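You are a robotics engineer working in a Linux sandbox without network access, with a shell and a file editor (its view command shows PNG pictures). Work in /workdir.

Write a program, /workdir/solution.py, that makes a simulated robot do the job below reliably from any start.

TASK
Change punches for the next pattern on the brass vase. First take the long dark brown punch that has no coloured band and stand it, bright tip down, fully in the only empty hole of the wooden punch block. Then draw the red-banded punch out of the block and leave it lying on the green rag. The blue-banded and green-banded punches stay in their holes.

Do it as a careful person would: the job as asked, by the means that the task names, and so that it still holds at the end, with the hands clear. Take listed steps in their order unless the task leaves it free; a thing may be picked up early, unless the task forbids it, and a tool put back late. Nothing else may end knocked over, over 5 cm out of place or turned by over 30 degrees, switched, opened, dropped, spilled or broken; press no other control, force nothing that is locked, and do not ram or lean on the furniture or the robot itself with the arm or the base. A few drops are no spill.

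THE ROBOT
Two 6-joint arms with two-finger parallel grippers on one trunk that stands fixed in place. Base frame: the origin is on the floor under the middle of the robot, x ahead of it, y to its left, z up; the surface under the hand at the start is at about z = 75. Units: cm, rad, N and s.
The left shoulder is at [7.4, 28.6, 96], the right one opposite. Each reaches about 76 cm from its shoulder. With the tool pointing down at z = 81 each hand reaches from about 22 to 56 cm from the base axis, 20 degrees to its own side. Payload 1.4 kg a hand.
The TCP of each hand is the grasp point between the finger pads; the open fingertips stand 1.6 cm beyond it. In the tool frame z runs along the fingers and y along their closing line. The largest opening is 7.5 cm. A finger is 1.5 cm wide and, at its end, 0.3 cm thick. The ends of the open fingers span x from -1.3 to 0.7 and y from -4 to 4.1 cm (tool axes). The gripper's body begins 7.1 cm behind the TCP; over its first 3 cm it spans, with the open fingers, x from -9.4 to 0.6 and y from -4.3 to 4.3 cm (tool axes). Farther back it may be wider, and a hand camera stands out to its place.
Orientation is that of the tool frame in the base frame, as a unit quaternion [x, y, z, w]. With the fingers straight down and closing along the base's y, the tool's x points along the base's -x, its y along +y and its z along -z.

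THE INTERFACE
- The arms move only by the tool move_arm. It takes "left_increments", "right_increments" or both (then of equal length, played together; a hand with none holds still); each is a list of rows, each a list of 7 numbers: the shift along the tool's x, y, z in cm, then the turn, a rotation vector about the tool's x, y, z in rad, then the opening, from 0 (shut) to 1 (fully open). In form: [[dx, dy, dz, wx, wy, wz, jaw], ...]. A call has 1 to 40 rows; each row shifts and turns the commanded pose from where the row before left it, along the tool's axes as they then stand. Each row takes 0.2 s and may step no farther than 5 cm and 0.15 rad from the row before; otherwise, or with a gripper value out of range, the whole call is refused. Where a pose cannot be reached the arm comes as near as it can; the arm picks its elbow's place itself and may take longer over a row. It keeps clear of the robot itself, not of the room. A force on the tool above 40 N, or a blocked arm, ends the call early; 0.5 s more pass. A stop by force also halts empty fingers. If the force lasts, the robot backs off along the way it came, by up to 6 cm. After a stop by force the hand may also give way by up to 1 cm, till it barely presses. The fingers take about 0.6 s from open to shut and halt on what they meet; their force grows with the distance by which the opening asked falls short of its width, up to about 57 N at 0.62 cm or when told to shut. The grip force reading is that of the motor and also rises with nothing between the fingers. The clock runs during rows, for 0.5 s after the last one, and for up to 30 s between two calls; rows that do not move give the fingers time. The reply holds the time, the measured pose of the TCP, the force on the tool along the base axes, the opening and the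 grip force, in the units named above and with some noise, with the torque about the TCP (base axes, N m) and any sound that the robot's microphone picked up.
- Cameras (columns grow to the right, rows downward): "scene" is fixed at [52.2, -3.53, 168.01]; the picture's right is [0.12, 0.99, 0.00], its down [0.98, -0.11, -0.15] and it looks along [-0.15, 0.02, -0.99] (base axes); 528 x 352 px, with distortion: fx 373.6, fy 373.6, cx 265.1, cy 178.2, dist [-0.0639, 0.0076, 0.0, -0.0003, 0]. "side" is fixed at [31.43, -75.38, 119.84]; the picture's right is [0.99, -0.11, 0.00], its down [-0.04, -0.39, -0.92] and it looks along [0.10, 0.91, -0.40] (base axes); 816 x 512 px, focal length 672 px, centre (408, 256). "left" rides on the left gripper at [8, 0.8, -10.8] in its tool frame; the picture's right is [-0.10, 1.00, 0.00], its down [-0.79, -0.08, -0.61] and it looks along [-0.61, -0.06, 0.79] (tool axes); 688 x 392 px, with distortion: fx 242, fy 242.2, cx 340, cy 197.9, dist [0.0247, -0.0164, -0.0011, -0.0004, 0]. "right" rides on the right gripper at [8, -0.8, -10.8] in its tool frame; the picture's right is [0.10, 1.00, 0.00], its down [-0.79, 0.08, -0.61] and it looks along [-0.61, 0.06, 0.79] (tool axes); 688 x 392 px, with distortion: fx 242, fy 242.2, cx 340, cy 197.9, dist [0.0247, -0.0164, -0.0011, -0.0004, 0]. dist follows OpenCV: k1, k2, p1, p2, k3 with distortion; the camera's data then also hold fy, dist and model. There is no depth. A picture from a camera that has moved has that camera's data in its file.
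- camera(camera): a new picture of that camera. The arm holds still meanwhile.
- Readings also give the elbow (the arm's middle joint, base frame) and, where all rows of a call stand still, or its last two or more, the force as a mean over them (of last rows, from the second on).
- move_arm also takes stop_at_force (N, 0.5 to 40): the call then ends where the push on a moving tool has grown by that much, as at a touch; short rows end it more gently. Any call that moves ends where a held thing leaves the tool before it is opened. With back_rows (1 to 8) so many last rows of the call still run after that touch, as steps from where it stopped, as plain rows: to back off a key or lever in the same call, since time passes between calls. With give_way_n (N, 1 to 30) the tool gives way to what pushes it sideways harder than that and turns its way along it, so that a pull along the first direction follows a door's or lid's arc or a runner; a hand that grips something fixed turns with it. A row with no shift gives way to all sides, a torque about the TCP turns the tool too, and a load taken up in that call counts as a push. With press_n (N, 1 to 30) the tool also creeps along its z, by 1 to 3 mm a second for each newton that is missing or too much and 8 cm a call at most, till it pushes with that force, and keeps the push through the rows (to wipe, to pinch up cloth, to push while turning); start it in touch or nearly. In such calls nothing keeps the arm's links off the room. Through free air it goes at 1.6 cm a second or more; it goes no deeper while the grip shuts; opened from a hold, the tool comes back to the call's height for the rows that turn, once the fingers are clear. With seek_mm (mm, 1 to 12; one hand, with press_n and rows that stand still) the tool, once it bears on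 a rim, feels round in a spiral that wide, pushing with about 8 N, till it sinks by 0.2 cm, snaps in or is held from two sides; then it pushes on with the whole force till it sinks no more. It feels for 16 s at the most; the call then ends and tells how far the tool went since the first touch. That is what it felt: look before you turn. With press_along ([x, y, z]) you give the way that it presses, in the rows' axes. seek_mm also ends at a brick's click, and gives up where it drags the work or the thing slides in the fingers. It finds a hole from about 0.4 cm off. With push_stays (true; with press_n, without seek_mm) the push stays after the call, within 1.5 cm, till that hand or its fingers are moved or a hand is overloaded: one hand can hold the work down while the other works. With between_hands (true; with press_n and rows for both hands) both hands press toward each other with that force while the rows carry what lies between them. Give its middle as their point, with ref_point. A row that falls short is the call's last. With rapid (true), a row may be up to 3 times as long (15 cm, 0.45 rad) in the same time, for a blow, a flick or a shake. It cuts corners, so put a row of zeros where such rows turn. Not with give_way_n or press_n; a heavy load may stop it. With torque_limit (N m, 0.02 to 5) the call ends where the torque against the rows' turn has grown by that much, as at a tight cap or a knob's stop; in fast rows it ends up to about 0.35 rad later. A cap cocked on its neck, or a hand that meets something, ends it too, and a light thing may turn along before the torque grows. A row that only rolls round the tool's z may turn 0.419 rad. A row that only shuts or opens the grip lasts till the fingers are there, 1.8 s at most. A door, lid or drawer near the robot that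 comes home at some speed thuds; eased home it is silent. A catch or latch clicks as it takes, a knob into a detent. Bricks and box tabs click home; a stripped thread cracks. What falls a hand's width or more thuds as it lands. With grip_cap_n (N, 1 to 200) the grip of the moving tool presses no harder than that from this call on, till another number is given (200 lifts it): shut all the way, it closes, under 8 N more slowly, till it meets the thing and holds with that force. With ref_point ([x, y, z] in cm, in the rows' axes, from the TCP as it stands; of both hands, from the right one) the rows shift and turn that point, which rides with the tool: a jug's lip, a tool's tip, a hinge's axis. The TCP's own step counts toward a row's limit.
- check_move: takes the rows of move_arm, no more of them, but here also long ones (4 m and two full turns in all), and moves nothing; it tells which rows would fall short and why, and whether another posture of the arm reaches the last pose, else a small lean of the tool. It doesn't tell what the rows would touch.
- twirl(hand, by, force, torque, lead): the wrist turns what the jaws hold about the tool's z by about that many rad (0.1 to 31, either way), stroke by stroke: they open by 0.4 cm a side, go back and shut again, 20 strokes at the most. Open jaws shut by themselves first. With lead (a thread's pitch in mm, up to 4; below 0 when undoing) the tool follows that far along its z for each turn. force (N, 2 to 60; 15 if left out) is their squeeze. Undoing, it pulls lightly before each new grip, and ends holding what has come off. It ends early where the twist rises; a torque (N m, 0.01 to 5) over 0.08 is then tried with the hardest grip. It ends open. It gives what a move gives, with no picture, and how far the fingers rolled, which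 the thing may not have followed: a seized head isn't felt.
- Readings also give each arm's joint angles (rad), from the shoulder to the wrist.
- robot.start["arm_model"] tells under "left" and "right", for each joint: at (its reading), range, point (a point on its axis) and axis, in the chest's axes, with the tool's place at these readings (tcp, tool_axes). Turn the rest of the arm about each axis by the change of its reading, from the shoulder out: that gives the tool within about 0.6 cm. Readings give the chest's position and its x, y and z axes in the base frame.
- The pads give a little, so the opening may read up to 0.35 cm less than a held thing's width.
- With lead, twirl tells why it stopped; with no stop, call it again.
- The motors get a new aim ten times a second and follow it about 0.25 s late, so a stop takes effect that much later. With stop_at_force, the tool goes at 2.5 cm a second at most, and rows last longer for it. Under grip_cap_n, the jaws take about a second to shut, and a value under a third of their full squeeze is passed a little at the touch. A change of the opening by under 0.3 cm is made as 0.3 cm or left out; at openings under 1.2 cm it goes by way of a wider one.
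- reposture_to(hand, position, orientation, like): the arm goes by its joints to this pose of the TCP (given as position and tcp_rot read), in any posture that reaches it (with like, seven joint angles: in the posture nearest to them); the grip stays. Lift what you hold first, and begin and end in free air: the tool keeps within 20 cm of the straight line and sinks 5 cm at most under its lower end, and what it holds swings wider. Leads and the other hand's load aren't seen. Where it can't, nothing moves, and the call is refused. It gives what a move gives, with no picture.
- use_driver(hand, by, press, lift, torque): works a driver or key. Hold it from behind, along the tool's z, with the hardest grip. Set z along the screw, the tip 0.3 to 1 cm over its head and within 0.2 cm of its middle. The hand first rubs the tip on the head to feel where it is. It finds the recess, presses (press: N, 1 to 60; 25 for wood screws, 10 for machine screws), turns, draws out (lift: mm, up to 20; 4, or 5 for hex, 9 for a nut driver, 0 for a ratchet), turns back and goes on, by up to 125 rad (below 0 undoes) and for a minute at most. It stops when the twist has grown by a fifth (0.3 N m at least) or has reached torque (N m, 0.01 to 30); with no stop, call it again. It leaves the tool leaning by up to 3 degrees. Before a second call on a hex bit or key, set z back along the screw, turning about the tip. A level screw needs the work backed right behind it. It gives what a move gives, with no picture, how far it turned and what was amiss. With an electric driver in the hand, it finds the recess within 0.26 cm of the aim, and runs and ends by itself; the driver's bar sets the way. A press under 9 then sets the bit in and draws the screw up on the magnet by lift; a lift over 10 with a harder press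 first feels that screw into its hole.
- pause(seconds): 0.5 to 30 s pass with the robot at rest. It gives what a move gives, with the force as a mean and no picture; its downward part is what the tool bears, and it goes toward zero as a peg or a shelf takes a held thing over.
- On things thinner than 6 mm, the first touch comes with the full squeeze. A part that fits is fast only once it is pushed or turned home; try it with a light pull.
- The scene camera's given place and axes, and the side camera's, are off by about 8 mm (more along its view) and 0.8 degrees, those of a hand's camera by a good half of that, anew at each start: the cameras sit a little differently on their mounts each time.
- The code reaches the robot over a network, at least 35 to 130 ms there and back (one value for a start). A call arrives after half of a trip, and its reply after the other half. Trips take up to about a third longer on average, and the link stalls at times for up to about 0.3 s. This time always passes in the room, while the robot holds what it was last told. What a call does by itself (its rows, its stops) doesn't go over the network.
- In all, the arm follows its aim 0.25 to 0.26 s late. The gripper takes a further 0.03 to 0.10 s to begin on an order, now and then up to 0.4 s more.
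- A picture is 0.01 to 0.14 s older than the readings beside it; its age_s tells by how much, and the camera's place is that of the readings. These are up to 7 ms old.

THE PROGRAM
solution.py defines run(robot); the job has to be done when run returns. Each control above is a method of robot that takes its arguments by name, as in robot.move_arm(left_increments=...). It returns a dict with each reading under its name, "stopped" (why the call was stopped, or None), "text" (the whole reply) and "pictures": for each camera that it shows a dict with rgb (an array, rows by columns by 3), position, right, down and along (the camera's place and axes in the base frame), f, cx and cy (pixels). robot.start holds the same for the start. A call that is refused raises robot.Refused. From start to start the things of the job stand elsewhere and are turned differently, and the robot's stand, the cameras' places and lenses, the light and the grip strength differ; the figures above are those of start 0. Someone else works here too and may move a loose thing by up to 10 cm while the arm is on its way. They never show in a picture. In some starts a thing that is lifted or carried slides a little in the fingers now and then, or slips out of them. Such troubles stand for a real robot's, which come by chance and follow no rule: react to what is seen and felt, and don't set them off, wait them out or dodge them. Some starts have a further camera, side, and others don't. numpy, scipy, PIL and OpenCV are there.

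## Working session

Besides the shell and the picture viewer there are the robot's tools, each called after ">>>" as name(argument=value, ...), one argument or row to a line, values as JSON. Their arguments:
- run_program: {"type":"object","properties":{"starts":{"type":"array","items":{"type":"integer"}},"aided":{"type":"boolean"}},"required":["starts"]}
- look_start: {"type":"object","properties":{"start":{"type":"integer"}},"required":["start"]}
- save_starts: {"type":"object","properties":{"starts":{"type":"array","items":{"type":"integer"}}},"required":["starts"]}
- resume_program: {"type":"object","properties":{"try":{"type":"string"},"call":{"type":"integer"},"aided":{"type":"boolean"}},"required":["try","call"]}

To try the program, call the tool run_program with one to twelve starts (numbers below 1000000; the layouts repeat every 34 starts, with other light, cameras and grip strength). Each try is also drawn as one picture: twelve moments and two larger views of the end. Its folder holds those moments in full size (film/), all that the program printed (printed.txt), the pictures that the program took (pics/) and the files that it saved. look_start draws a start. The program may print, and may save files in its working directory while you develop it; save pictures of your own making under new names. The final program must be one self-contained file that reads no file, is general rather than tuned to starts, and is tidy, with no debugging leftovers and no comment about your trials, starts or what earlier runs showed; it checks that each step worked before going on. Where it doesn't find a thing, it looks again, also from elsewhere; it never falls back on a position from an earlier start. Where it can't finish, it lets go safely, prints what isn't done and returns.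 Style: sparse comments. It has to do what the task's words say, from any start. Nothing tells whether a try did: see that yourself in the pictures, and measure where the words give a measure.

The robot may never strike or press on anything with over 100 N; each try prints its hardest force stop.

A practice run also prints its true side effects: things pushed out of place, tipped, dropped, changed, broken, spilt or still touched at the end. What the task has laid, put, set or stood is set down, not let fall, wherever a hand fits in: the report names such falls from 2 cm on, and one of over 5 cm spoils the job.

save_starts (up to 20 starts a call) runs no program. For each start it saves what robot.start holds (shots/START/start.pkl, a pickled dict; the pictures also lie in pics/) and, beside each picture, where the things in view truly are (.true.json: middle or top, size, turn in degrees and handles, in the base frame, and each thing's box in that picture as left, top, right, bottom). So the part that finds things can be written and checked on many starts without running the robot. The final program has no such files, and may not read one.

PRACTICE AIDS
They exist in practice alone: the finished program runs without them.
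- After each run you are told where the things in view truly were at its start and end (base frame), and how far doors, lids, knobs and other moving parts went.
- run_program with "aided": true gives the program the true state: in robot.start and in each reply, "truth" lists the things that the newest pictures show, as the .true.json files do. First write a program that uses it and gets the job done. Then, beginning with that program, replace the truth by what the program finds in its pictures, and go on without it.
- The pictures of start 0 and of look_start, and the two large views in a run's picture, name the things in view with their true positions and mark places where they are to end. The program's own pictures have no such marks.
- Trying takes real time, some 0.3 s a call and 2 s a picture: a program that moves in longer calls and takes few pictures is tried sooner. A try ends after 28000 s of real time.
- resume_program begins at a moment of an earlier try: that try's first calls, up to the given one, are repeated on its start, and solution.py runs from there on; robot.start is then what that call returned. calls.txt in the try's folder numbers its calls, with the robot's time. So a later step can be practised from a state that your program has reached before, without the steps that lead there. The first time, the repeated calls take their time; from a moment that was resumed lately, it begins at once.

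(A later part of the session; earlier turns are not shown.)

```bash
cd /workdir && ls && cat head.py && cat motion.py
```

```text
cam.py
core.py
devlog.py
dump.py
head.py
kin.py
m0.png
m1.png
mont.py
motion.py
pics
proto.py
runs
shots
solution.py
start0
tv.py
vision.py
from itertools import combinations, product

import cv2
import numpy as np
from scipy import ndimage
from scipy.optimize import minimize
from scipy.spatial.transform import Rotation

UP = np.array([0.0, 0.0, 1.0])
FULL_OPENING = 7.5
JOINT_PLAY = np.array([3, 9, 5, 4, 4, 5]) * 1e-3


def unit(v):
    return v / np.linalg.norm(v, axis=-1, keepdims=True)


def turn(vector):
    return Rotation.from_rotvec(vector).as_matrix()


def turn_vector(matrix):
    return Rotation.from_matrix(matrix).as_rotvec()


def heading(degrees):
    return np.array([np.cos(np.radians(degrees)), np.sin(np.radians(degrees)), 0.0])


def bearing(v):
    return np.degrees(np.arctan2(v[1], v[0]))


def pointing(azimuth, dip):
    """Tool axes with the fingers toward azimuth and dip degrees below level, camera beneath."""
    z = heading(azimuth) * np.cos(np.radians(dip)) - UP * np.sin(np.radians(dip))
    y = heading(azimuth + 90)
    return np.c_[np.cross(y, z), y, z]


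class Arm:
    def __init__(self, robot, side):
        self.robot, self.side = robot, side
        start = robot.start
        model = start["arm_model"][side]
        chest, origin = np.array(start["chest axes"]).T, np.array(start["chest position"])
        self.used = [i for i, (low, high) in enumerate(model["range"]) if high > low]
        self.zero = np.array(model["at"])[self.used]
        self.low, self.high = np.array(model["range"])[self.used].T
        self.pivots = np.array(model["point"])[self.used] @ chest.T + origin
        self.axes = unit(np.array(model["axis"])[self.used] @ chest.T)
        self.tcp = chest @ model["tcp"] + origin
        self.tool = turn(turn_vector(chest @ np.array(model["tool_axes"]).T))
        self.read(start)
        self.aim = self.q.copy()
        self.slack = np.zeros(6)
        self.opening = FULL_OPENING

    def read(self, reply):
        self.p = np.array(reply[self.side + "_position"])
        self.R = Rotation.from_quat(reply[self.side + "_tcp_rot"]).as_matrix()
        self.q = np.array(reply[self.side + "_joint angles"])[self.used]
        self.width = reply[self.side + "_grip_width"]

    def forward(self, q):
        """TCP, tool axes, joint pivots and joint axes for one posture or a stack of them."""
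        lead = q.shape[:-1]
        steps = turn(((q - self.zero)[..., None] * self.axes).reshape(-1, 3)).reshape(*lead, 6, 3, 3)
        R, shift, pivots, axes = np.broadcast_to(np.eye(3), (*lead, 3, 3)), 0.0, [], []
        for i in range(6):
            pivots.append(R @ self.pivots[i] + shift)
            axes.append(R @ self.axes[i])
            R = R @ steps[..., i, :, :]
            shift = pivots[-1] - R @ self.pivots[i]
        return R @ self.tcp + shift, R @ self.tool, np.stack(pivots, -2), np.stack(axes, -2)

    def nearest(self, p, R, seed, margin=0.04):
        """Postures nearest to the given poses, and by how much they miss."""
        q = np.broadcast_to(seed, (*p.shape[:-1], 6)).astype(float)
        for _ in range(40):
            tcp, tool, pivots, axes = self.forward(q)
            error = np.concatenate([p - tcp, 20 * turn_vector(R @ tool.swapaxes(-1, -2))], -1)
            if np.abs(error).max() < 0.005:
                break
            J = np.concatenate([np.cross(axes, tcp[..., None, :] - pivots), 20 * axes], -1)
            step = np.linalg.solve(J @ J.swapaxes(-1, -2) + 0.5 * np.eye(6), J @ error[..., None])[..., 0]
            step /= np.maximum(1, np.abs(step).max(-1, keepdims=True) / 0.4)
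            q = np.clip(q + step, self.low + margin, self.high - margin)
        return q, np.linalg.norm(error, axis=-1)

    def postures(self, p, R, margin=0.1):
        """Postures for a stack of poses, and which of them reach."""
        seeds = np.array([[0.5, 0.7, 1.5, 0.7, 1.57, roll] for roll in (0, -1.5, 1.5)])
        q, miss = self.nearest(np.repeat(p[:, None], 3, 1).reshape(-1, 3), np.repeat(R, 3, 0),
                               np.tile(seeds, (len(p), 1)), margin)
        best = 3 * np.arange(len(p)) + miss.reshape(-1, 3).argmin(1)
        return q[best], miss[best] < 0.1

    def play(self, *aims, step=2.5):
        path = [self.aim]
        for aim in aims:
            p, R, _, _ = self.forward(np.linspace(path[-1], aim, 13))
            longest = np.linalg.norm(np.diff(p, axis=0), axis=1).max() / step
            widest = np.linalg.norm(turn_vector(R[:-1].swapaxes(1, 2) @ R[1:]), axis=1).max() / min(0.05 * step, 0.13)
            path.extend(np.linspace(path[-1], aim, int(12 * max(longest, widest)) + 2)[1:])
        p, R, _, _ = self.forward(np.array(path))
        back = R[:-1].swapaxes(1, 2)
        rows = np.c_[(back @ np.diff(p, axis=0)[..., None])[..., 0], turn_vector(back @ R[1:]),
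                     np.full(len(back), self.opening / FULL_OPENING)]
        before, change = self.q, path[-1] - self.aim
        for first in range(0, len(rows), 40):
            reply = self.robot.move_arm(**{self.side + "_increments": rows[first:first + 40].tolist()})
            self.read(reply)
            if reply["stopped"]:
                break
        moved = self.q - before
        self.slack = np.where(np.abs(moved) > 0.0025, np.sign(moved), np.clip(self.slack + change / JOINT_PLAY, -1, 1))
        self.aim = self.q.copy() if reply["stopped"] else path[-1]
        return not reply["stopped"]

    def nudge(self, p, R, step=1.0):
        """One move toward a pose close by, allowing for the friction in each joint."""
        tcp, tool, _, _ = self.forward(self.q)
        goal, _ = self.nearest(tcp + p - self.p, R @ self.R.T @ tool, self.q, 0.02)
        error = goal - self.q
        change = np.where(np.abs(error) > 0.0015, error + JOINT_PLAY * (np.sign(error) - self.slack), 0)
        return self.play(np.clip(self.aim + change, self.low + 0.01, self.high - 0.01), step=step)

    def servo(self, place, R, point=np.zeros(3), within=0.2, tries=4, step=1.0):
        """Brings a point that rides with the tool to a place."""
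        for _ in range(tries):
            if self.miss(place, R, point) < within:
                return True
            self.nudge(place - R @ point, R, step)
        return self.miss(place, R, point) < within

    def miss(self, place, R, point):
        off = (self.p + self.R @ point - place) * [1, 1, 0.5]
        return max(np.linalg.norm(off), 8 * np.linalg.norm(turn_vector(R @ self.R.T)))

    def relax(self):
        self.play(self.q.copy())

    def set_opening(self, opening):
        self.opening = opening
        self.play(self.aim)

    def sink(self, place, R, point, step=0.6):
        """Lowers the point toward a place; True if something stopped it on the way."""
        stalls = 0
        while True:
            height = (self.p + self.R @ point)[2]
            if height < place[2] + 0.1:
                return False
            self.nudge(np.r_[place[:2], height - step] - R @ point, R, 0.5)
            stalls = stalls + 1 if height - (self.p + self.R @ point)[2] < 0.25 * step else 0
            if stalls == 2:
                self.relax()
                return True
```

```bash
cd /workdir && cat vision.py
```

```text
BENCH = 75.0
BLOCK_SIZE = np.array([18.0, 6.0, 5.5])
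HOLES = np.array([[along, 0.0, 0.0] for along in (-6.75, -2.25, 2.25, 6.75)])
HOLE_WIDTH, HOLE_DEPTH = 1.7, 4.3
PUNCH_LENGTH = {"dark": 12.5, "red": 11.5}
PUNCH_RADIUS, BRIGHT_TIP, BAND_MIDDLE = 0.6, 1.3, 6.25
TAPER = ([1.3, 2.8, 4.3], [0.28, 0.47, 0.63])


class View:
    """A picture with its camera. Colours are log ratios to the colour of the bench top."""

    def __init__(self, picture, tint=None, shift=0.0):
        self.eye = np.array(picture["position"], float) + shift
        self.axes = np.array([picture["right"], picture["down"], picture["along"]], float)
        self.lens = np.array([[picture["f"], 0, picture["cx"]], [0, picture.get("fy", picture["f"]), picture["cy"]],
                              [0, 0, 1]], float)
        self.dist = np.array(picture.get("dist", np.zeros(5)), float)
        logs = np.log(cv2.GaussianBlur(np.asarray(picture["rgb"], np.float32), (0, 0), 0.7) + 4)
        maps = [logs.mean(2), logs[..., 0] - logs[..., 1], logs[..., 2] - logs[..., 1]]
        if tint is None:
            bench = np.mgrid[36:70:0.5, -40:40:0.5, BENCH:BENCH + 1].reshape(3, -1).T
            seen = np.stack([self.at(m, bench) for m in maps], 1)
            seen = seen[np.isfinite(seen[:, 0])]
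            tint = np.median(seen[seen[:, 0] > np.percentile(seen[:, 0], 75) - 0.5], 0)
        self.tint = tint
        self.light, self.red, self.blue = (m - t for m, t in zip(maps, tint))
        self.steel = -self.light - 2 * np.clip(-self.blue - 0.05, 0, 0.25)
        self.wood = np.clip(self.red - 0.6 * self.blue - np.clip(-1.6 * self.blue - 2.4 * self.red, 0, None)
                            - 2 * np.clip(self.blue + 0.03, 0, None), 0.05, 0.33)

    def pixels(self, points):
        local = (points - self.eye) @ self.axes.T
        x, y = np.moveaxis(np.clip(local[..., :2] / np.maximum(local[..., 2:], 1e-3), -2, 2), -1, 0)
        k1, k2, p1, p2, k3 = self.dist
        r2 = np.minimum(x * x + y * y, 3.5)
        gain = 1 + r2 * (k1 + r2 * (k2 + r2 * k3))
        bent = np.stack([x * gain + 2 * p1 * x * y + p2 * (r2 + 2 * x * x),
                         y * gain + 2 * p2 * x * y + p1 * (r2 + 2 * y * y)], -1)
        return bent * self.lens.diagonal()[:2] + self.lens[:2, 2]

    def ray(self, pixel):
        flat = cv2.undistortPoints(np.array(pixel, float).reshape(1, 1, 2), self.lens, self.dist)
        return unit(np.r_[flat.ravel(), 1] @ self.axes)

    def ground(self, pixel, height):
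        ray = self.ray(pixel)
        return self.eye + ray * (height - self.eye[2]) / min(ray[2], -0.05)

    def at(self, image, points):
        return sample(image, self.pixels(points))


def sample(image, pixels):
    return ndimage.map_coordinates(image, [pixels[..., 1], pixels[..., 0]], order=1, cval=np.nan)


def sheet(middle, u, v, half, scale):
    """A square grid of points, columns along u and rows along v."""
    steps = np.arange(-round(half * scale), round(half * scale) + 1) / scale
    return middle + steps[None, :, None] * u + steps[:, None, None] * v


def edge(view, image, points, along, outward, weight=1.0):
    """Places where an image is expected to fall off outward: pixels, normals and weight."""
    pixels = view.pixels(points)
    normals = unit((view.pixels(points + 0.01 * along) - pixels)[:, ::-1] * [1, -1] + 1e-12)
    sign = np.sign(((view.pixels(points + 0.01 * outward) - pixels) * normals).sum(1))
    return image, pixels, normals * sign[:, None], weight


def fit_edges(outline, spread, reaches):
    """Fits the parameters of outline(x), which start at zero, to the edges in the pictures.

    Returns them with, for each part of the outline, which of its points lie on an edge."""
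    spread = np.array(spread, float)
    x = np.zeros(len(spread))
    for reach in reaches:
        parts = outline(x)
        steps = np.arange(-reach - 2, reach + 2.1, 0.5)
        profiles = np.vstack([sample(image, px[:, None] + steps[:, None] * n[:, None]) for image, px, n, _ in parts])
        inside = np.isfinite(profiles).all(1)
        fall = -2 * ndimage.gaussian_filter1d(np.nan_to_num(profiles), 1.6, order=1)
        peak = (fall * np.exp(-0.4 * (steps / reach) ** 2))[:, 3:-3].argmax(1) + 3
        a, b, c = (fall[np.arange(len(fall)), peak + k] for k in (-1, 0, 1))
        offset = steps[peak] + 0.5 * np.clip(0.5 * (a - c) / np.minimum(a - 2 * b + c, -1e-6), -1, 1)
        weight = np.concatenate([np.full(len(px), w) for _, px, _, w in parts]) * inside * np.clip(b / 0.02 - 1, 0, 1)
        pixels, normals = (np.vstack([part[k] for part in parts]) for k in (1, 2))
        J = np.stack([((np.vstack([part[1] for part in outline(x + d)]) - pixels) * normals).sum(1) * 1e3
                      for d in np.diag(1e-3 * spread)], 1)
        change = np.zeros(len(x))
        for tolerance in np.geomspace(2 * reach, max(0.3 * reach, 0.8), 6):
            residual = offset - J @ change
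            w = 0.5 * weight / (1 + (residual / tolerance) ** 2) ** 2
            change = np.linalg.solve((J.T * w) @ J + np.eye(len(x)), (J.T * w) @ offset - x / spread)
        x = x + change * spread
    good = (weight > 0) & (np.abs(offset - J @ change) < 1.3)
    ends = np.cumsum([len(part[1]) for part in parts])[:-1]
    return x, [g[seen] for g, seen in zip(np.split(good, ends), np.split(inside, ends))]


def share(groups):
    flags = np.concatenate(groups)
    return flags.mean() if len(flags) >= 4 else 0.0


class Block:
    """The middle of the block's top face and its axes: along the row of holes, across it, up."""

    def __init__(self, top, axes):
        self.top, self.axes = top, axes

    def point(self, local):
        return self.top + local @ self.axes.T

    def local(self, point):
        return (point - self.top) @ self.axes

    def corners(self):
        return self.point(np.array(list(product((-0.5, 0.5), (-0.5, 0.5), (-1, 0)))) * BLOCK_SIZE)

    def outline(self, view, eye):
        """Silhouette, then the rims of the holes, as seen from eye (in the block's own axes)."""
        middle, half, axis = -UP * BLOCK_SIZE / 2, BLOCK_SIZE / 2, np.eye(3)
        points, along, outward = [], [], []
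        for i, j, a, b in ((i, j, a, b) for i, j in combinations(range(3), 2) for a, b in product((-1, 1), repeat=2)):
            if (a * (eye - middle)[i] > half[i]) != (b * (eye - middle)[j] > half[j]):
                k = 3 - i - j
                for s in np.arange(0.5 - half[k], half[k] - 0.4, 0.5):
                    points.append(middle + (a * axis[i] + b * axis[j]) * half + s * axis[k])
                    along.append(axis[k])
                    outward.append(a * axis[i] + b * axis[j])
        parts = [edge(view, view.wood, self.point(np.array(points)), along @ self.axes.T, outward @ self.axes.T)]
        outward = np.repeat(np.r_[axis[:2], -axis[:2]], 4, 0)
        along = np.cross(UP, outward)
        rim = HOLE_WIDTH * (outward / 2 + along * np.tile([-0.3, -0.1, 0.1, 0.3], 4)[:, None])
        return parts + [edge(view, view.steel, self.point(hole + rim), along @ self.axes.T, outward @ self.axes.T)
                        for hole in HOLES]


def level_block(place, azimuth):
    return Block(np.r_[place[:2], BENCH + BLOCK_SIZE[2]], turn(np.radians(azimuth) * UP))


def find_block(view, row=90.0, wobble=0.08):
    """The block as this camera sees it, its first axis as near to the bearing row as can be."""
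    mask = cv2.morphologyEx((view.wood > 0.2).astype(np.uint8), cv2.MORPH_OPEN, np.ones((3, 3)))
    _, _, stats, middles = cv2.connectedComponentsWithStats(cv2.morphologyEx(mask, cv2.MORPH_CLOSE, np.ones((7, 7))))
    reward = mask.astype(np.float32) - 0.4

    def overlap(x):
        hull = cv2.convexHull(np.int32(8 * view.pixels(level_block(x[:2], 5 * x[2]).corners())))
        inside = cv2.fillConvexPoly(np.zeros_like(mask), hull, 1, shift=3)
        return -cv2.sumElems(reward * inside)[0]

    best, best_quality = None, 0.5
    for area, pixel in sorted(zip(stats[1:, 4], middles[1:].tolist()), reverse=True)[:5]:
        place = view.ground(pixel, BENCH + 4)
        whole = cv2.contourArea(cv2.convexHull(np.float32(view.pixels(level_block(place, row).corners()))))
        if not (15 < place[0] < 75 and abs(place[1]) < 50 and 0.3 * whole < area < 2 * whole):
            continue
        x = min((np.r_[place[:2], (row + a) / 5] for a in range(-90, 90, 15)), key=overlap)
        x = minimize(overlap, x, method="Nelder-Mead",
                     options={"initial_simplex": x + np.r_[[[0, 0, 0]], 1.5 * np.eye(3)], "maxfev": 70}).x
        block = level_block(x[:2], row + (5 * x[2] - row + 90) % 180 - 90)
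        per_cm = view.lens[0, 0] / np.linalg.norm(block.top - view.eye)
        for reaches in (per_cm * np.array([1.3, 0.9, 0.6]), [4, 3, 2, 2]):
            guess, eye = block, block.local(view.eye)

            def moved(x):
                return Block(guess.top + x[:3], turn(x[3:]) @ guess.axes)

            used = 1 if len(reaches) == 3 else None
            x, good = fit_edges(lambda x: moved(x).outline(view, eye)[:used],
                                [3, 3, 0.5 + 15 * wobble, wobble, wobble, 0.3], np.maximum(reaches, 2))
            block = moved(x)
        quality = min(share(good[:1]), share(good[1:]) + 0.25)
        if quality > best_quality:
            best, best_quality = block, quality
            best.quality = quality
    return best


def hole_contents(view, block):
    """For each hole the colour of the band that stands over it, "empty", or None if unclear."""
    found = []
    for hole in block.point(HOLES):
        side = unit(np.cross(block.axes[:, 2], view.eye - hole))
        patch = sheet(hole + (BAND_MIDDLE - HOLE_DEPTH) * block.axes[:, 2], side, block.axes[:, 2], 0.9, 6)
        red, blue, steel = (view.at(image, patch) for image in (view.red, view.blue, view.steel))
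        votes = {"red": (red > 0.55) & (blue > -0.25), "blue": (blue > 0.35) & (red < -0.15),
                 "green": (red < -0.3) & (blue < -0.08)}
        colour = max(votes, key=lambda name: votes[name].mean())
        mouth = view.at(view.steel, sheet(hole, *block.axes.T[:2], 0.5, 6))
        rim = view.at(view.steel, hole + 1.8 * np.r_[block.axes.T[:2], -block.axes.T[:2]])
        bare = np.mean(steel > np.median(rim) + 0.55) < 0.25 and np.median(mouth) > np.median(rim) + 0.25
        found.append(colour if votes[colour].mean() > 0.15 else "empty" if bare else None)
    return found


class Punch:
    def __init__(self, kind, tip, axis):
        """The axis runs from the tip to the head."""
        self.kind, self.tip, self.axis, self.length = kind, tip, unit(axis), PUNCH_LENGTH[kind]

    def point(self, from_tip):
        return self.tip + np.multiply.outer(from_tip, self.axis)

    @property
    def middle(self):
        return self.point(self.length / 2)

    def outline(self, view, first, last):
        """Both flanks between two distances from the tip, then the ends of the dark shaft."""
        s = np.linspace(first, last, 24)
        side = unit(np.cross(self.axis, self.middle - view.eye))
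        parts = [edge(view, view.steel, self.point(s) + sign * np.interp(s, *TAPER)[:, None] * side, self.axis,
                      sign * side) for sign in (-1, 1)]
        bulge = PUNCH_RADIUS * abs(self.axis @ unit(self.point(self.length) - view.eye))
        across = np.array([-0.12, -0.04, 0.04, 0.12])[:, None] * side
        for end, sign, shown in ((BRIGHT_TIP, -1, first <= 2), (self.length - 0.15 + bulge, 1, last >= self.length - 1)):
            parts.append(edge(view, view.steel, self.point(end) + across, side, sign * self.axis, float(shown)))
        return parts


def fit_punch(views, guess, spread, lean, first=1.7, last=None, reach=0.5):
    """Refines a punch on its edges; spread (cm) and lean (rad) say how far it may be off, by axis."""
    last = last or guess.length - 0.6

    def moved(x):
        axis = turn(x[3:]) @ guess.axis
        return Punch(guess.kind, guess.middle + x[:3] - axis * guess.length / 2, axis)

    per_cm = views[0].lens[0, 0] / np.linalg.norm(guess.middle - views[0].eye)
    x, good = fit_edges(lambda x: [part for view in views for part in moved(x).outline(view, first, last)],
                        np.r_[spread, lean], np.maximum(per_cm * reach * np.array([1.6, 1, 0.6, 0.3]), 2))
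    return moved(x), min(share(good[i:i + 2]) for i in range(0, len(good), 4))


def dark_bars(view, middle, u, v, half, scale, angles, length, count=1, brown=0.0):
    """The best dark bars on a plane, as (score, middle, direction); angles are from u toward v."""
    grid = sheet(middle, u, v, half, scale)
    image = view.at(view.steel + brown * np.clip(view.red, -0.1, 0.2), grid).astype(np.float32)
    image = cv2.GaussianBlur(image, (0, 0), 0.15 * scale)
    size, flank, span = len(image), round(1.1 * scale), round(length * scale) | 1
    centre, found = (size - 1) / 2, []
    for angle in angles:
        M = cv2.getRotationMatrix2D((centre, centre), float(angle), 1)
        turned = cv2.warpAffine(image, M, (size, size), borderValue=np.nan)
        ridge = turned - np.maximum(np.roll(turned, flank, 0), np.roll(turned, -flank, 0))
        ridge = np.clip(np.nan_to_num(ridge), -0.1, 0.5)
        inner, outer = (cv2.boxFilter(ridge, -1, (n, 1), normalize=False) for n in (span, span + 2 * round(2 * scale)))
        score = (inner - 0.7 * (outer - inner)) / span + 0.02 * cv2.blur(np.nan_to_num(turned), (span, 1))
        direction = u * np.cos(np.radians(angle)) + v * np.sin(np.radians(angle))
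        across = v * np.cos(np.radians(angle)) - u * np.sin(np.radians(angle))
        for _ in range(count):
            _, top, _, (column, row) = cv2.minMaxLoc(score)
            found.append((top, middle + ((column - centre) * direction + (row - centre) * across) / scale, direction))
            cv2.circle(score, (column, row), round(4 * scale), -1, -1)
    kept = []
    for bar in sorted(found, key=lambda bar: -bar[0]):
        if len(kept) < count and all(np.linalg.norm(bar[1] - other[1]) > 3 for other in kept):
            kept.append(bar)
    return kept


def find_lying(view, kind, near, half, wobble=0.08):
    """The punch of this kind that lies within half of a place, or None."""
    length, scale = PUNCH_LENGTH[kind], 4 if half > 20 else 6
    bars = dark_bars(view, np.r_[near[:2], BENCH + PUNCH_RADIUS], heading(0), heading(90), half + 8, scale,
                     np.arange(0, 180, 3), length - BRIGHT_TIP, 5)
    for score, middle, direction in bars:
        shaft = middle + np.linspace(-4.5, 4.5, 37)[:, None] * direction
        red, blue = view.at(view.red, shaft), view.at(view.blue, shaft)
        banded = np.sum((red > 0.38) & (blue > -0.25)) >= 2
        plain = np.median(red) > 0.04 and np.median(blue) > -0.08 and red.min() > -0.15
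        if score < 0.17 or not (banded and np.median(red) < 0.2 if kind == "red" else plain and not banded):
            continue
        side = np.cross(UP, direction)
        strip = view.at(view.steel, middle + np.linspace(-4.9, 4.9, 50)[:, None, None] * direction
                        + np.linspace(-1.0, 1.0, 21)[:, None] * side)
        bulk = np.nan_to_num(strip[:, 2:-2].mean(1) - strip[:, [0, -1]].mean(1))
        axis = direction if bulk[-8:].sum() > bulk[:8].sum() else -direction
        guess = Punch(kind, middle - axis * (length + BRIGHT_TIP) / 2, axis)
        punch, quality = fit_punch([view], guess, [2, 2, 0.3 + 12 * wobble], [wobble / 2, wobble / 2, 0.2])
        if quality > 0.5:
            punch.quality = (score, quality, np.median(red), np.median(blue), bulk[-8:].mean(), bulk[:8].mean())
            return punch
    return None


def find_upright(view, guess, half, first, last):
    """A punch that hangs or stands near a guess, as this camera alone can tell."""
    side = unit(np.cross(guess.axis, guess.middle - view.eye))
    middle = guess.point((first + last) / 2)
    score, place, axis = dark_bars(view, middle, guess.axis, side, (last - first) / 2 + half, 10,
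                                   np.arange(-16, 16.1, 1.5), last - first, brown=1.5)[0]
    return score, Punch(guess.kind, place - axis * (first + last) / 2, axis)


def find_rag(view, near=(58, -5), half=45):
    """Points of the bench that the rag covers, and whether all of it is in view; or None."""
    grid = sheet(np.r_[near[:2], BENCH + 1], heading(0), heading(90), half, 2)
    red, light = view.at(view.red, grid), view.at(view.light, grid)
    mask = cv2.morphologyEx(np.uint8((red < -0.11) & (light > -0.75)), cv2.MORPH_OPEN, np.ones((3, 3)))
    labels, count = ndimage.label(cv2.morphologyEx(mask, cv2.MORPH_CLOSE, np.ones((6, 6))))
    best = None
    for label in range(1, count + 1):
        patch = ndimage.binary_fill_holes(labels == label)
        wide = ndimage.distance_transform_edt(patch).max() > 5
        if wide and np.median(light[patch]) > -0.35 and (best is None or patch.sum() > best.sum()):
            best = patch
    if best is None:
        return None
    return grid[best], np.isfinite(red[ndimage.binary_dilation(best, iterations=2)]).all()
```

```bash
cd /workdir && cat proto.py devlog.py tv.py mont.py
```

```text
def run(robot):
    L,A=Arm(robot,'left'),Arm(robot,'right'); T=robot.truth
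    def pic(c): robot.camera(camera=c)
    def swing(a,p,R,step=3):
        q,ok=a.postures(np.array([p],float),R[None]); 
        if not ok[0]: print('NO IK',p)
        a.play(q[0],step=step)
    def observe(H,az,el=35,dist=27):
        R=pointing(az,el+17); cam=H-dist*(heading(az)*np.cos(np.radians(el))-UP*np.sin(np.radians(el)))
        swing(L,cam-R@[8,.8,-10.8],R); pic('left')
    swing(L,[26,42,100],pointing(20,80)); swing(A,[26,-45,100],pointing(-20,80)); pic('scene')
    d=T['dark chasing punch']; az=d['yaw']; t=heading(az); c=np.array(d['centre'])
    H=np.array(T['fourth punch block hole']['top']); H[2]=80.5
    lean=15; R=pointing(az+180,90+lean); g=c-3*t; G=np.array([0,0,1.1])
    swing(A,g+8*UP-R@G,R); pic('right'); A.set_opening(3.8)
    A.servo(g+2.5*UP,R,G); pic('right')
    print('touch',A.sink(g-1.5*UP,R,G), A.p+A.R@G); pic('right')
    A.set_opening(0); pic('right'); pic('side')
    tip=A.R.T@(c+6.25*t-A.p); print('tip in hand',tip)
    A.servo(g+3*UP,R,G,.5,2); pic('right')
    R=pointing(65,lean)
    swing(A,H+[-4,-14,6]-pointing(az+180,100)@tip,pointing(az+180,100),2)
    swing(A,H+[-2,-10,3]-R@tip,R,2)
    A.servo(H+2*UP,R,tip); pic('right'); pic('side')
    L.opening=4
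    observe(H,5); observe(H,-55)
    d=T['dark chasing punch']; e=H[:2]-np.array(d['centre'])[:2]; print('true err',e)
    if np.linalg.norm(e)>3: return
    goal=A.p+A.R@tip+np.r_[e,-1]; A.servo(goal,R,tip,.15); pic('left')
    print('seat',A.sink(goal-7*UP,R,tip), A.p+A.R@tip); pic('left'); pic('side')
    A.set_opening(3); pic('left')
    A.servo(A.p-6*R[:,2],R,tries=1); pic('left'); pic('right'); observe(H,5)
    swing(L,[26,42,100],pointing(20,80))
    d=T['red-banded punch']; c=np.array(d['centre']); g=c+3.3*UP+[-.3,0,0]
    R=pointing(15,lean); G=np.array([0,0,.5]); p=g-R@G
    A.servo(A.p+7*UP,A.R,tries=1); swing(A,p-8*R[:,2]+3*UP,R); pic('right')
    A.servo(p-4*R[:,2],R); pic('right'); A.servo(p,R); pic('right')
    A.set_opening(0); A.relax(); pic('right'); pic('side')
    mid=A.R.T@(c-A.p); p=A.p
    for h in (1.5,3,4.5,6.5): A.nudge(p+h*UP,R)
    pic('right'); A.nudge(p+12*UP-4*heading(15),R,2)
    rag=np.array(T['green rag']['centre']); az=82; t=heading(az)
    for roll in range(0,40,5):
        R=turn(-t*np.radians(roll))@pointing(az+180,90+lean)
        if R[0,2]<pointing(az+180,90+lean)[0,2]: R=turn(t*np.radians(roll))@pointing(az+180,90+lean)
        if A.postures(np.array([rag+9*UP-R@mid,rag-R@mid]),np.array([R,R]))[1].all(): break
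    print('roll',roll)
    swing(A,rag+[-14,3,14]-pointing(35,40)@mid,pointing(35,40),2)
    swing(A,rag+9*UP-R@mid,R,2); pic('right'); pic('scene'); pic('side')
    A.servo(rag+4.5*UP,R,mid); pic('right')
    print('laid',A.sink(rag-1*UP,R,mid),A.p+A.R@mid); pic('right'); pic('side')
    A.set_opening(2.4); pic('right'); A.servo(A.p-6*R[:,2],R,tries=1); pic('right')
    swing(A,[26,-45,100],pointing(-20,80)); pic('scene'); pic('side')

import pickle as _pk, sys as _sys
np.set_printoptions(precision=2, suppress=True, linewidth=200)
class Recorder:
    def __init__(s, robot):
        s.r = robot; s.start = robot.start; s.Refused = robot.Refused; s.calls = []; s.n = 0
        s.truth = {t['name']: t for t in robot.start.get('truth', [])}
    def __getattr__(s, name):
        def call(**k):
            r = getattr(s.r, name)(**k)
            for t in r.get('truth', []): s.truth[t['name']] = t
            f = _sys._getframe(1); st = []
            while f and len(st) < 5 and f.f_code.co_name not in ('run', '<module>'):
                st.append(f.f_code.co_name); f = f.f_back
            s.calls.append((name, k, r, st))
            i = len(s.calls)
            if name == 'move_arm':
                a = 'left' if 'left_increments' in k else 'right'
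                odd = [l for l in r['text'].split('\n') if not l.startswith(('left_', 'right_', 'chest', 't:', 'truth')) and 'joints allow' not in l]
                print(f"   #{i} {a[0]} {'<'.join(st[1:4])} n={len(k[a+'_increments'])} t={r['t']} {r[a+'_position']} F{r[a+'_force']} w={r[a+'_grip_width']}", *[o[:250] for o in odd])
            elif name == 'camera':
                print(f"   #{i} camera {k['camera']}", *[(n[:4], s.truth[n]['centre'], s.truth[n]['yaw'], s.truth[n]['tilt']) for n in ('dark chasing punch', 'red-banded punch', 'wooden punch block') if any(t['name'] == n for t in r.get('truth', []))])
            return r
        return call
_run = run
def run(robot):
    rec = Recorder(robot)
    try: _run(rec)
    finally: _pk.dump((robot.start, rec.calls), open('log.pkl', 'wb'))
from core import *
import pickle,json,glob,time,sys
np.set_printoptions(precision=2,suppress=True,linewidth=200)
for s in range(20):
    d=pickle.load(open(f'shots/{s}/start.pkl','rb')); th={}
    for f in glob.glob(f'shots/{s}/pics/*.true.json'):
        for t in json.load(open(f))['things']: th.setdefault(t['name'],t)
    for c in sys.argv[1:]:
        t0=time.time(); v=View(d['pictures'][c]); w=.015 if c=='scene' else .08
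        b=find_block(v,wobble=w); t1=time.time()
        p=find_lying(v,'dark',np.array([45,-5]),32,w); t2=time.time(); r=find_rag(v)
        T=th['dark chasing punch']; B=np.array(th['wooden punch block']['centre'])+[0,0,2.8]
        print(s,c[:2],'B',*((b.top-B,round(bearing(b.axes[:,0])),round(b.quality,2),''.join((x or '?')[0] for x in hole_contents(v,b))) if b else ['none']),
          'P',*((p.middle-T['centre'],round((bearing(-p.axis)-T['yaw']+180)%360-180),np.array(p.quality)) if p else ['none']),
          'R',*((r[0].mean(0)[:2]-th['green rag']['centre'][:2],len(r[0])//4,int(r[1])) if r else ['none']),f'{t1-t0:.1f} {t2-t1:.1f}')
import pickle,sys,glob,numpy as np,cv2
from PIL import Image
def montage(ims,cols,w,labels=None,out='m0.png'):
    h=max(int(im.shape[0]*w/im.shape[1]) for im in ims); rows=-(-len(ims)//cols)
    W=np.zeros((rows*h,cols*w,3),np.uint8)
    for i,im in enumerate(ims):
        r=cv2.resize(im,(w,int(im.shape[0]*w/im.shape[1])),interpolation=cv2.INTER_AREA if w<im.shape[1] else cv2.INTER_CUBIC)
        if labels: cv2.putText(r,labels[i],(4,14),0,.45,(255,255,0),1)
        W[i//cols*h:i//cols*h+r.shape[0],i%cols*w:i%cols*w+w]=r
    Image.fromarray(W).save(out)
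def load(run):
    return pickle.load(open(glob.glob(f'runs/{run}*/log.pkl')[0],'rb'))
if __name__=='__main__':
    st,L=load(sys.argv[1]); ix=list(map(int,sys.argv[4:]))
    montage([L[i-1][2]['pictures'][L[i-1][1]['camera']]['rgb'] for i in ix],int(sys.argv[2]),int(sys.argv[3]),[f"{i} {L[i-1][1]['camera']}" for i in ix])
```

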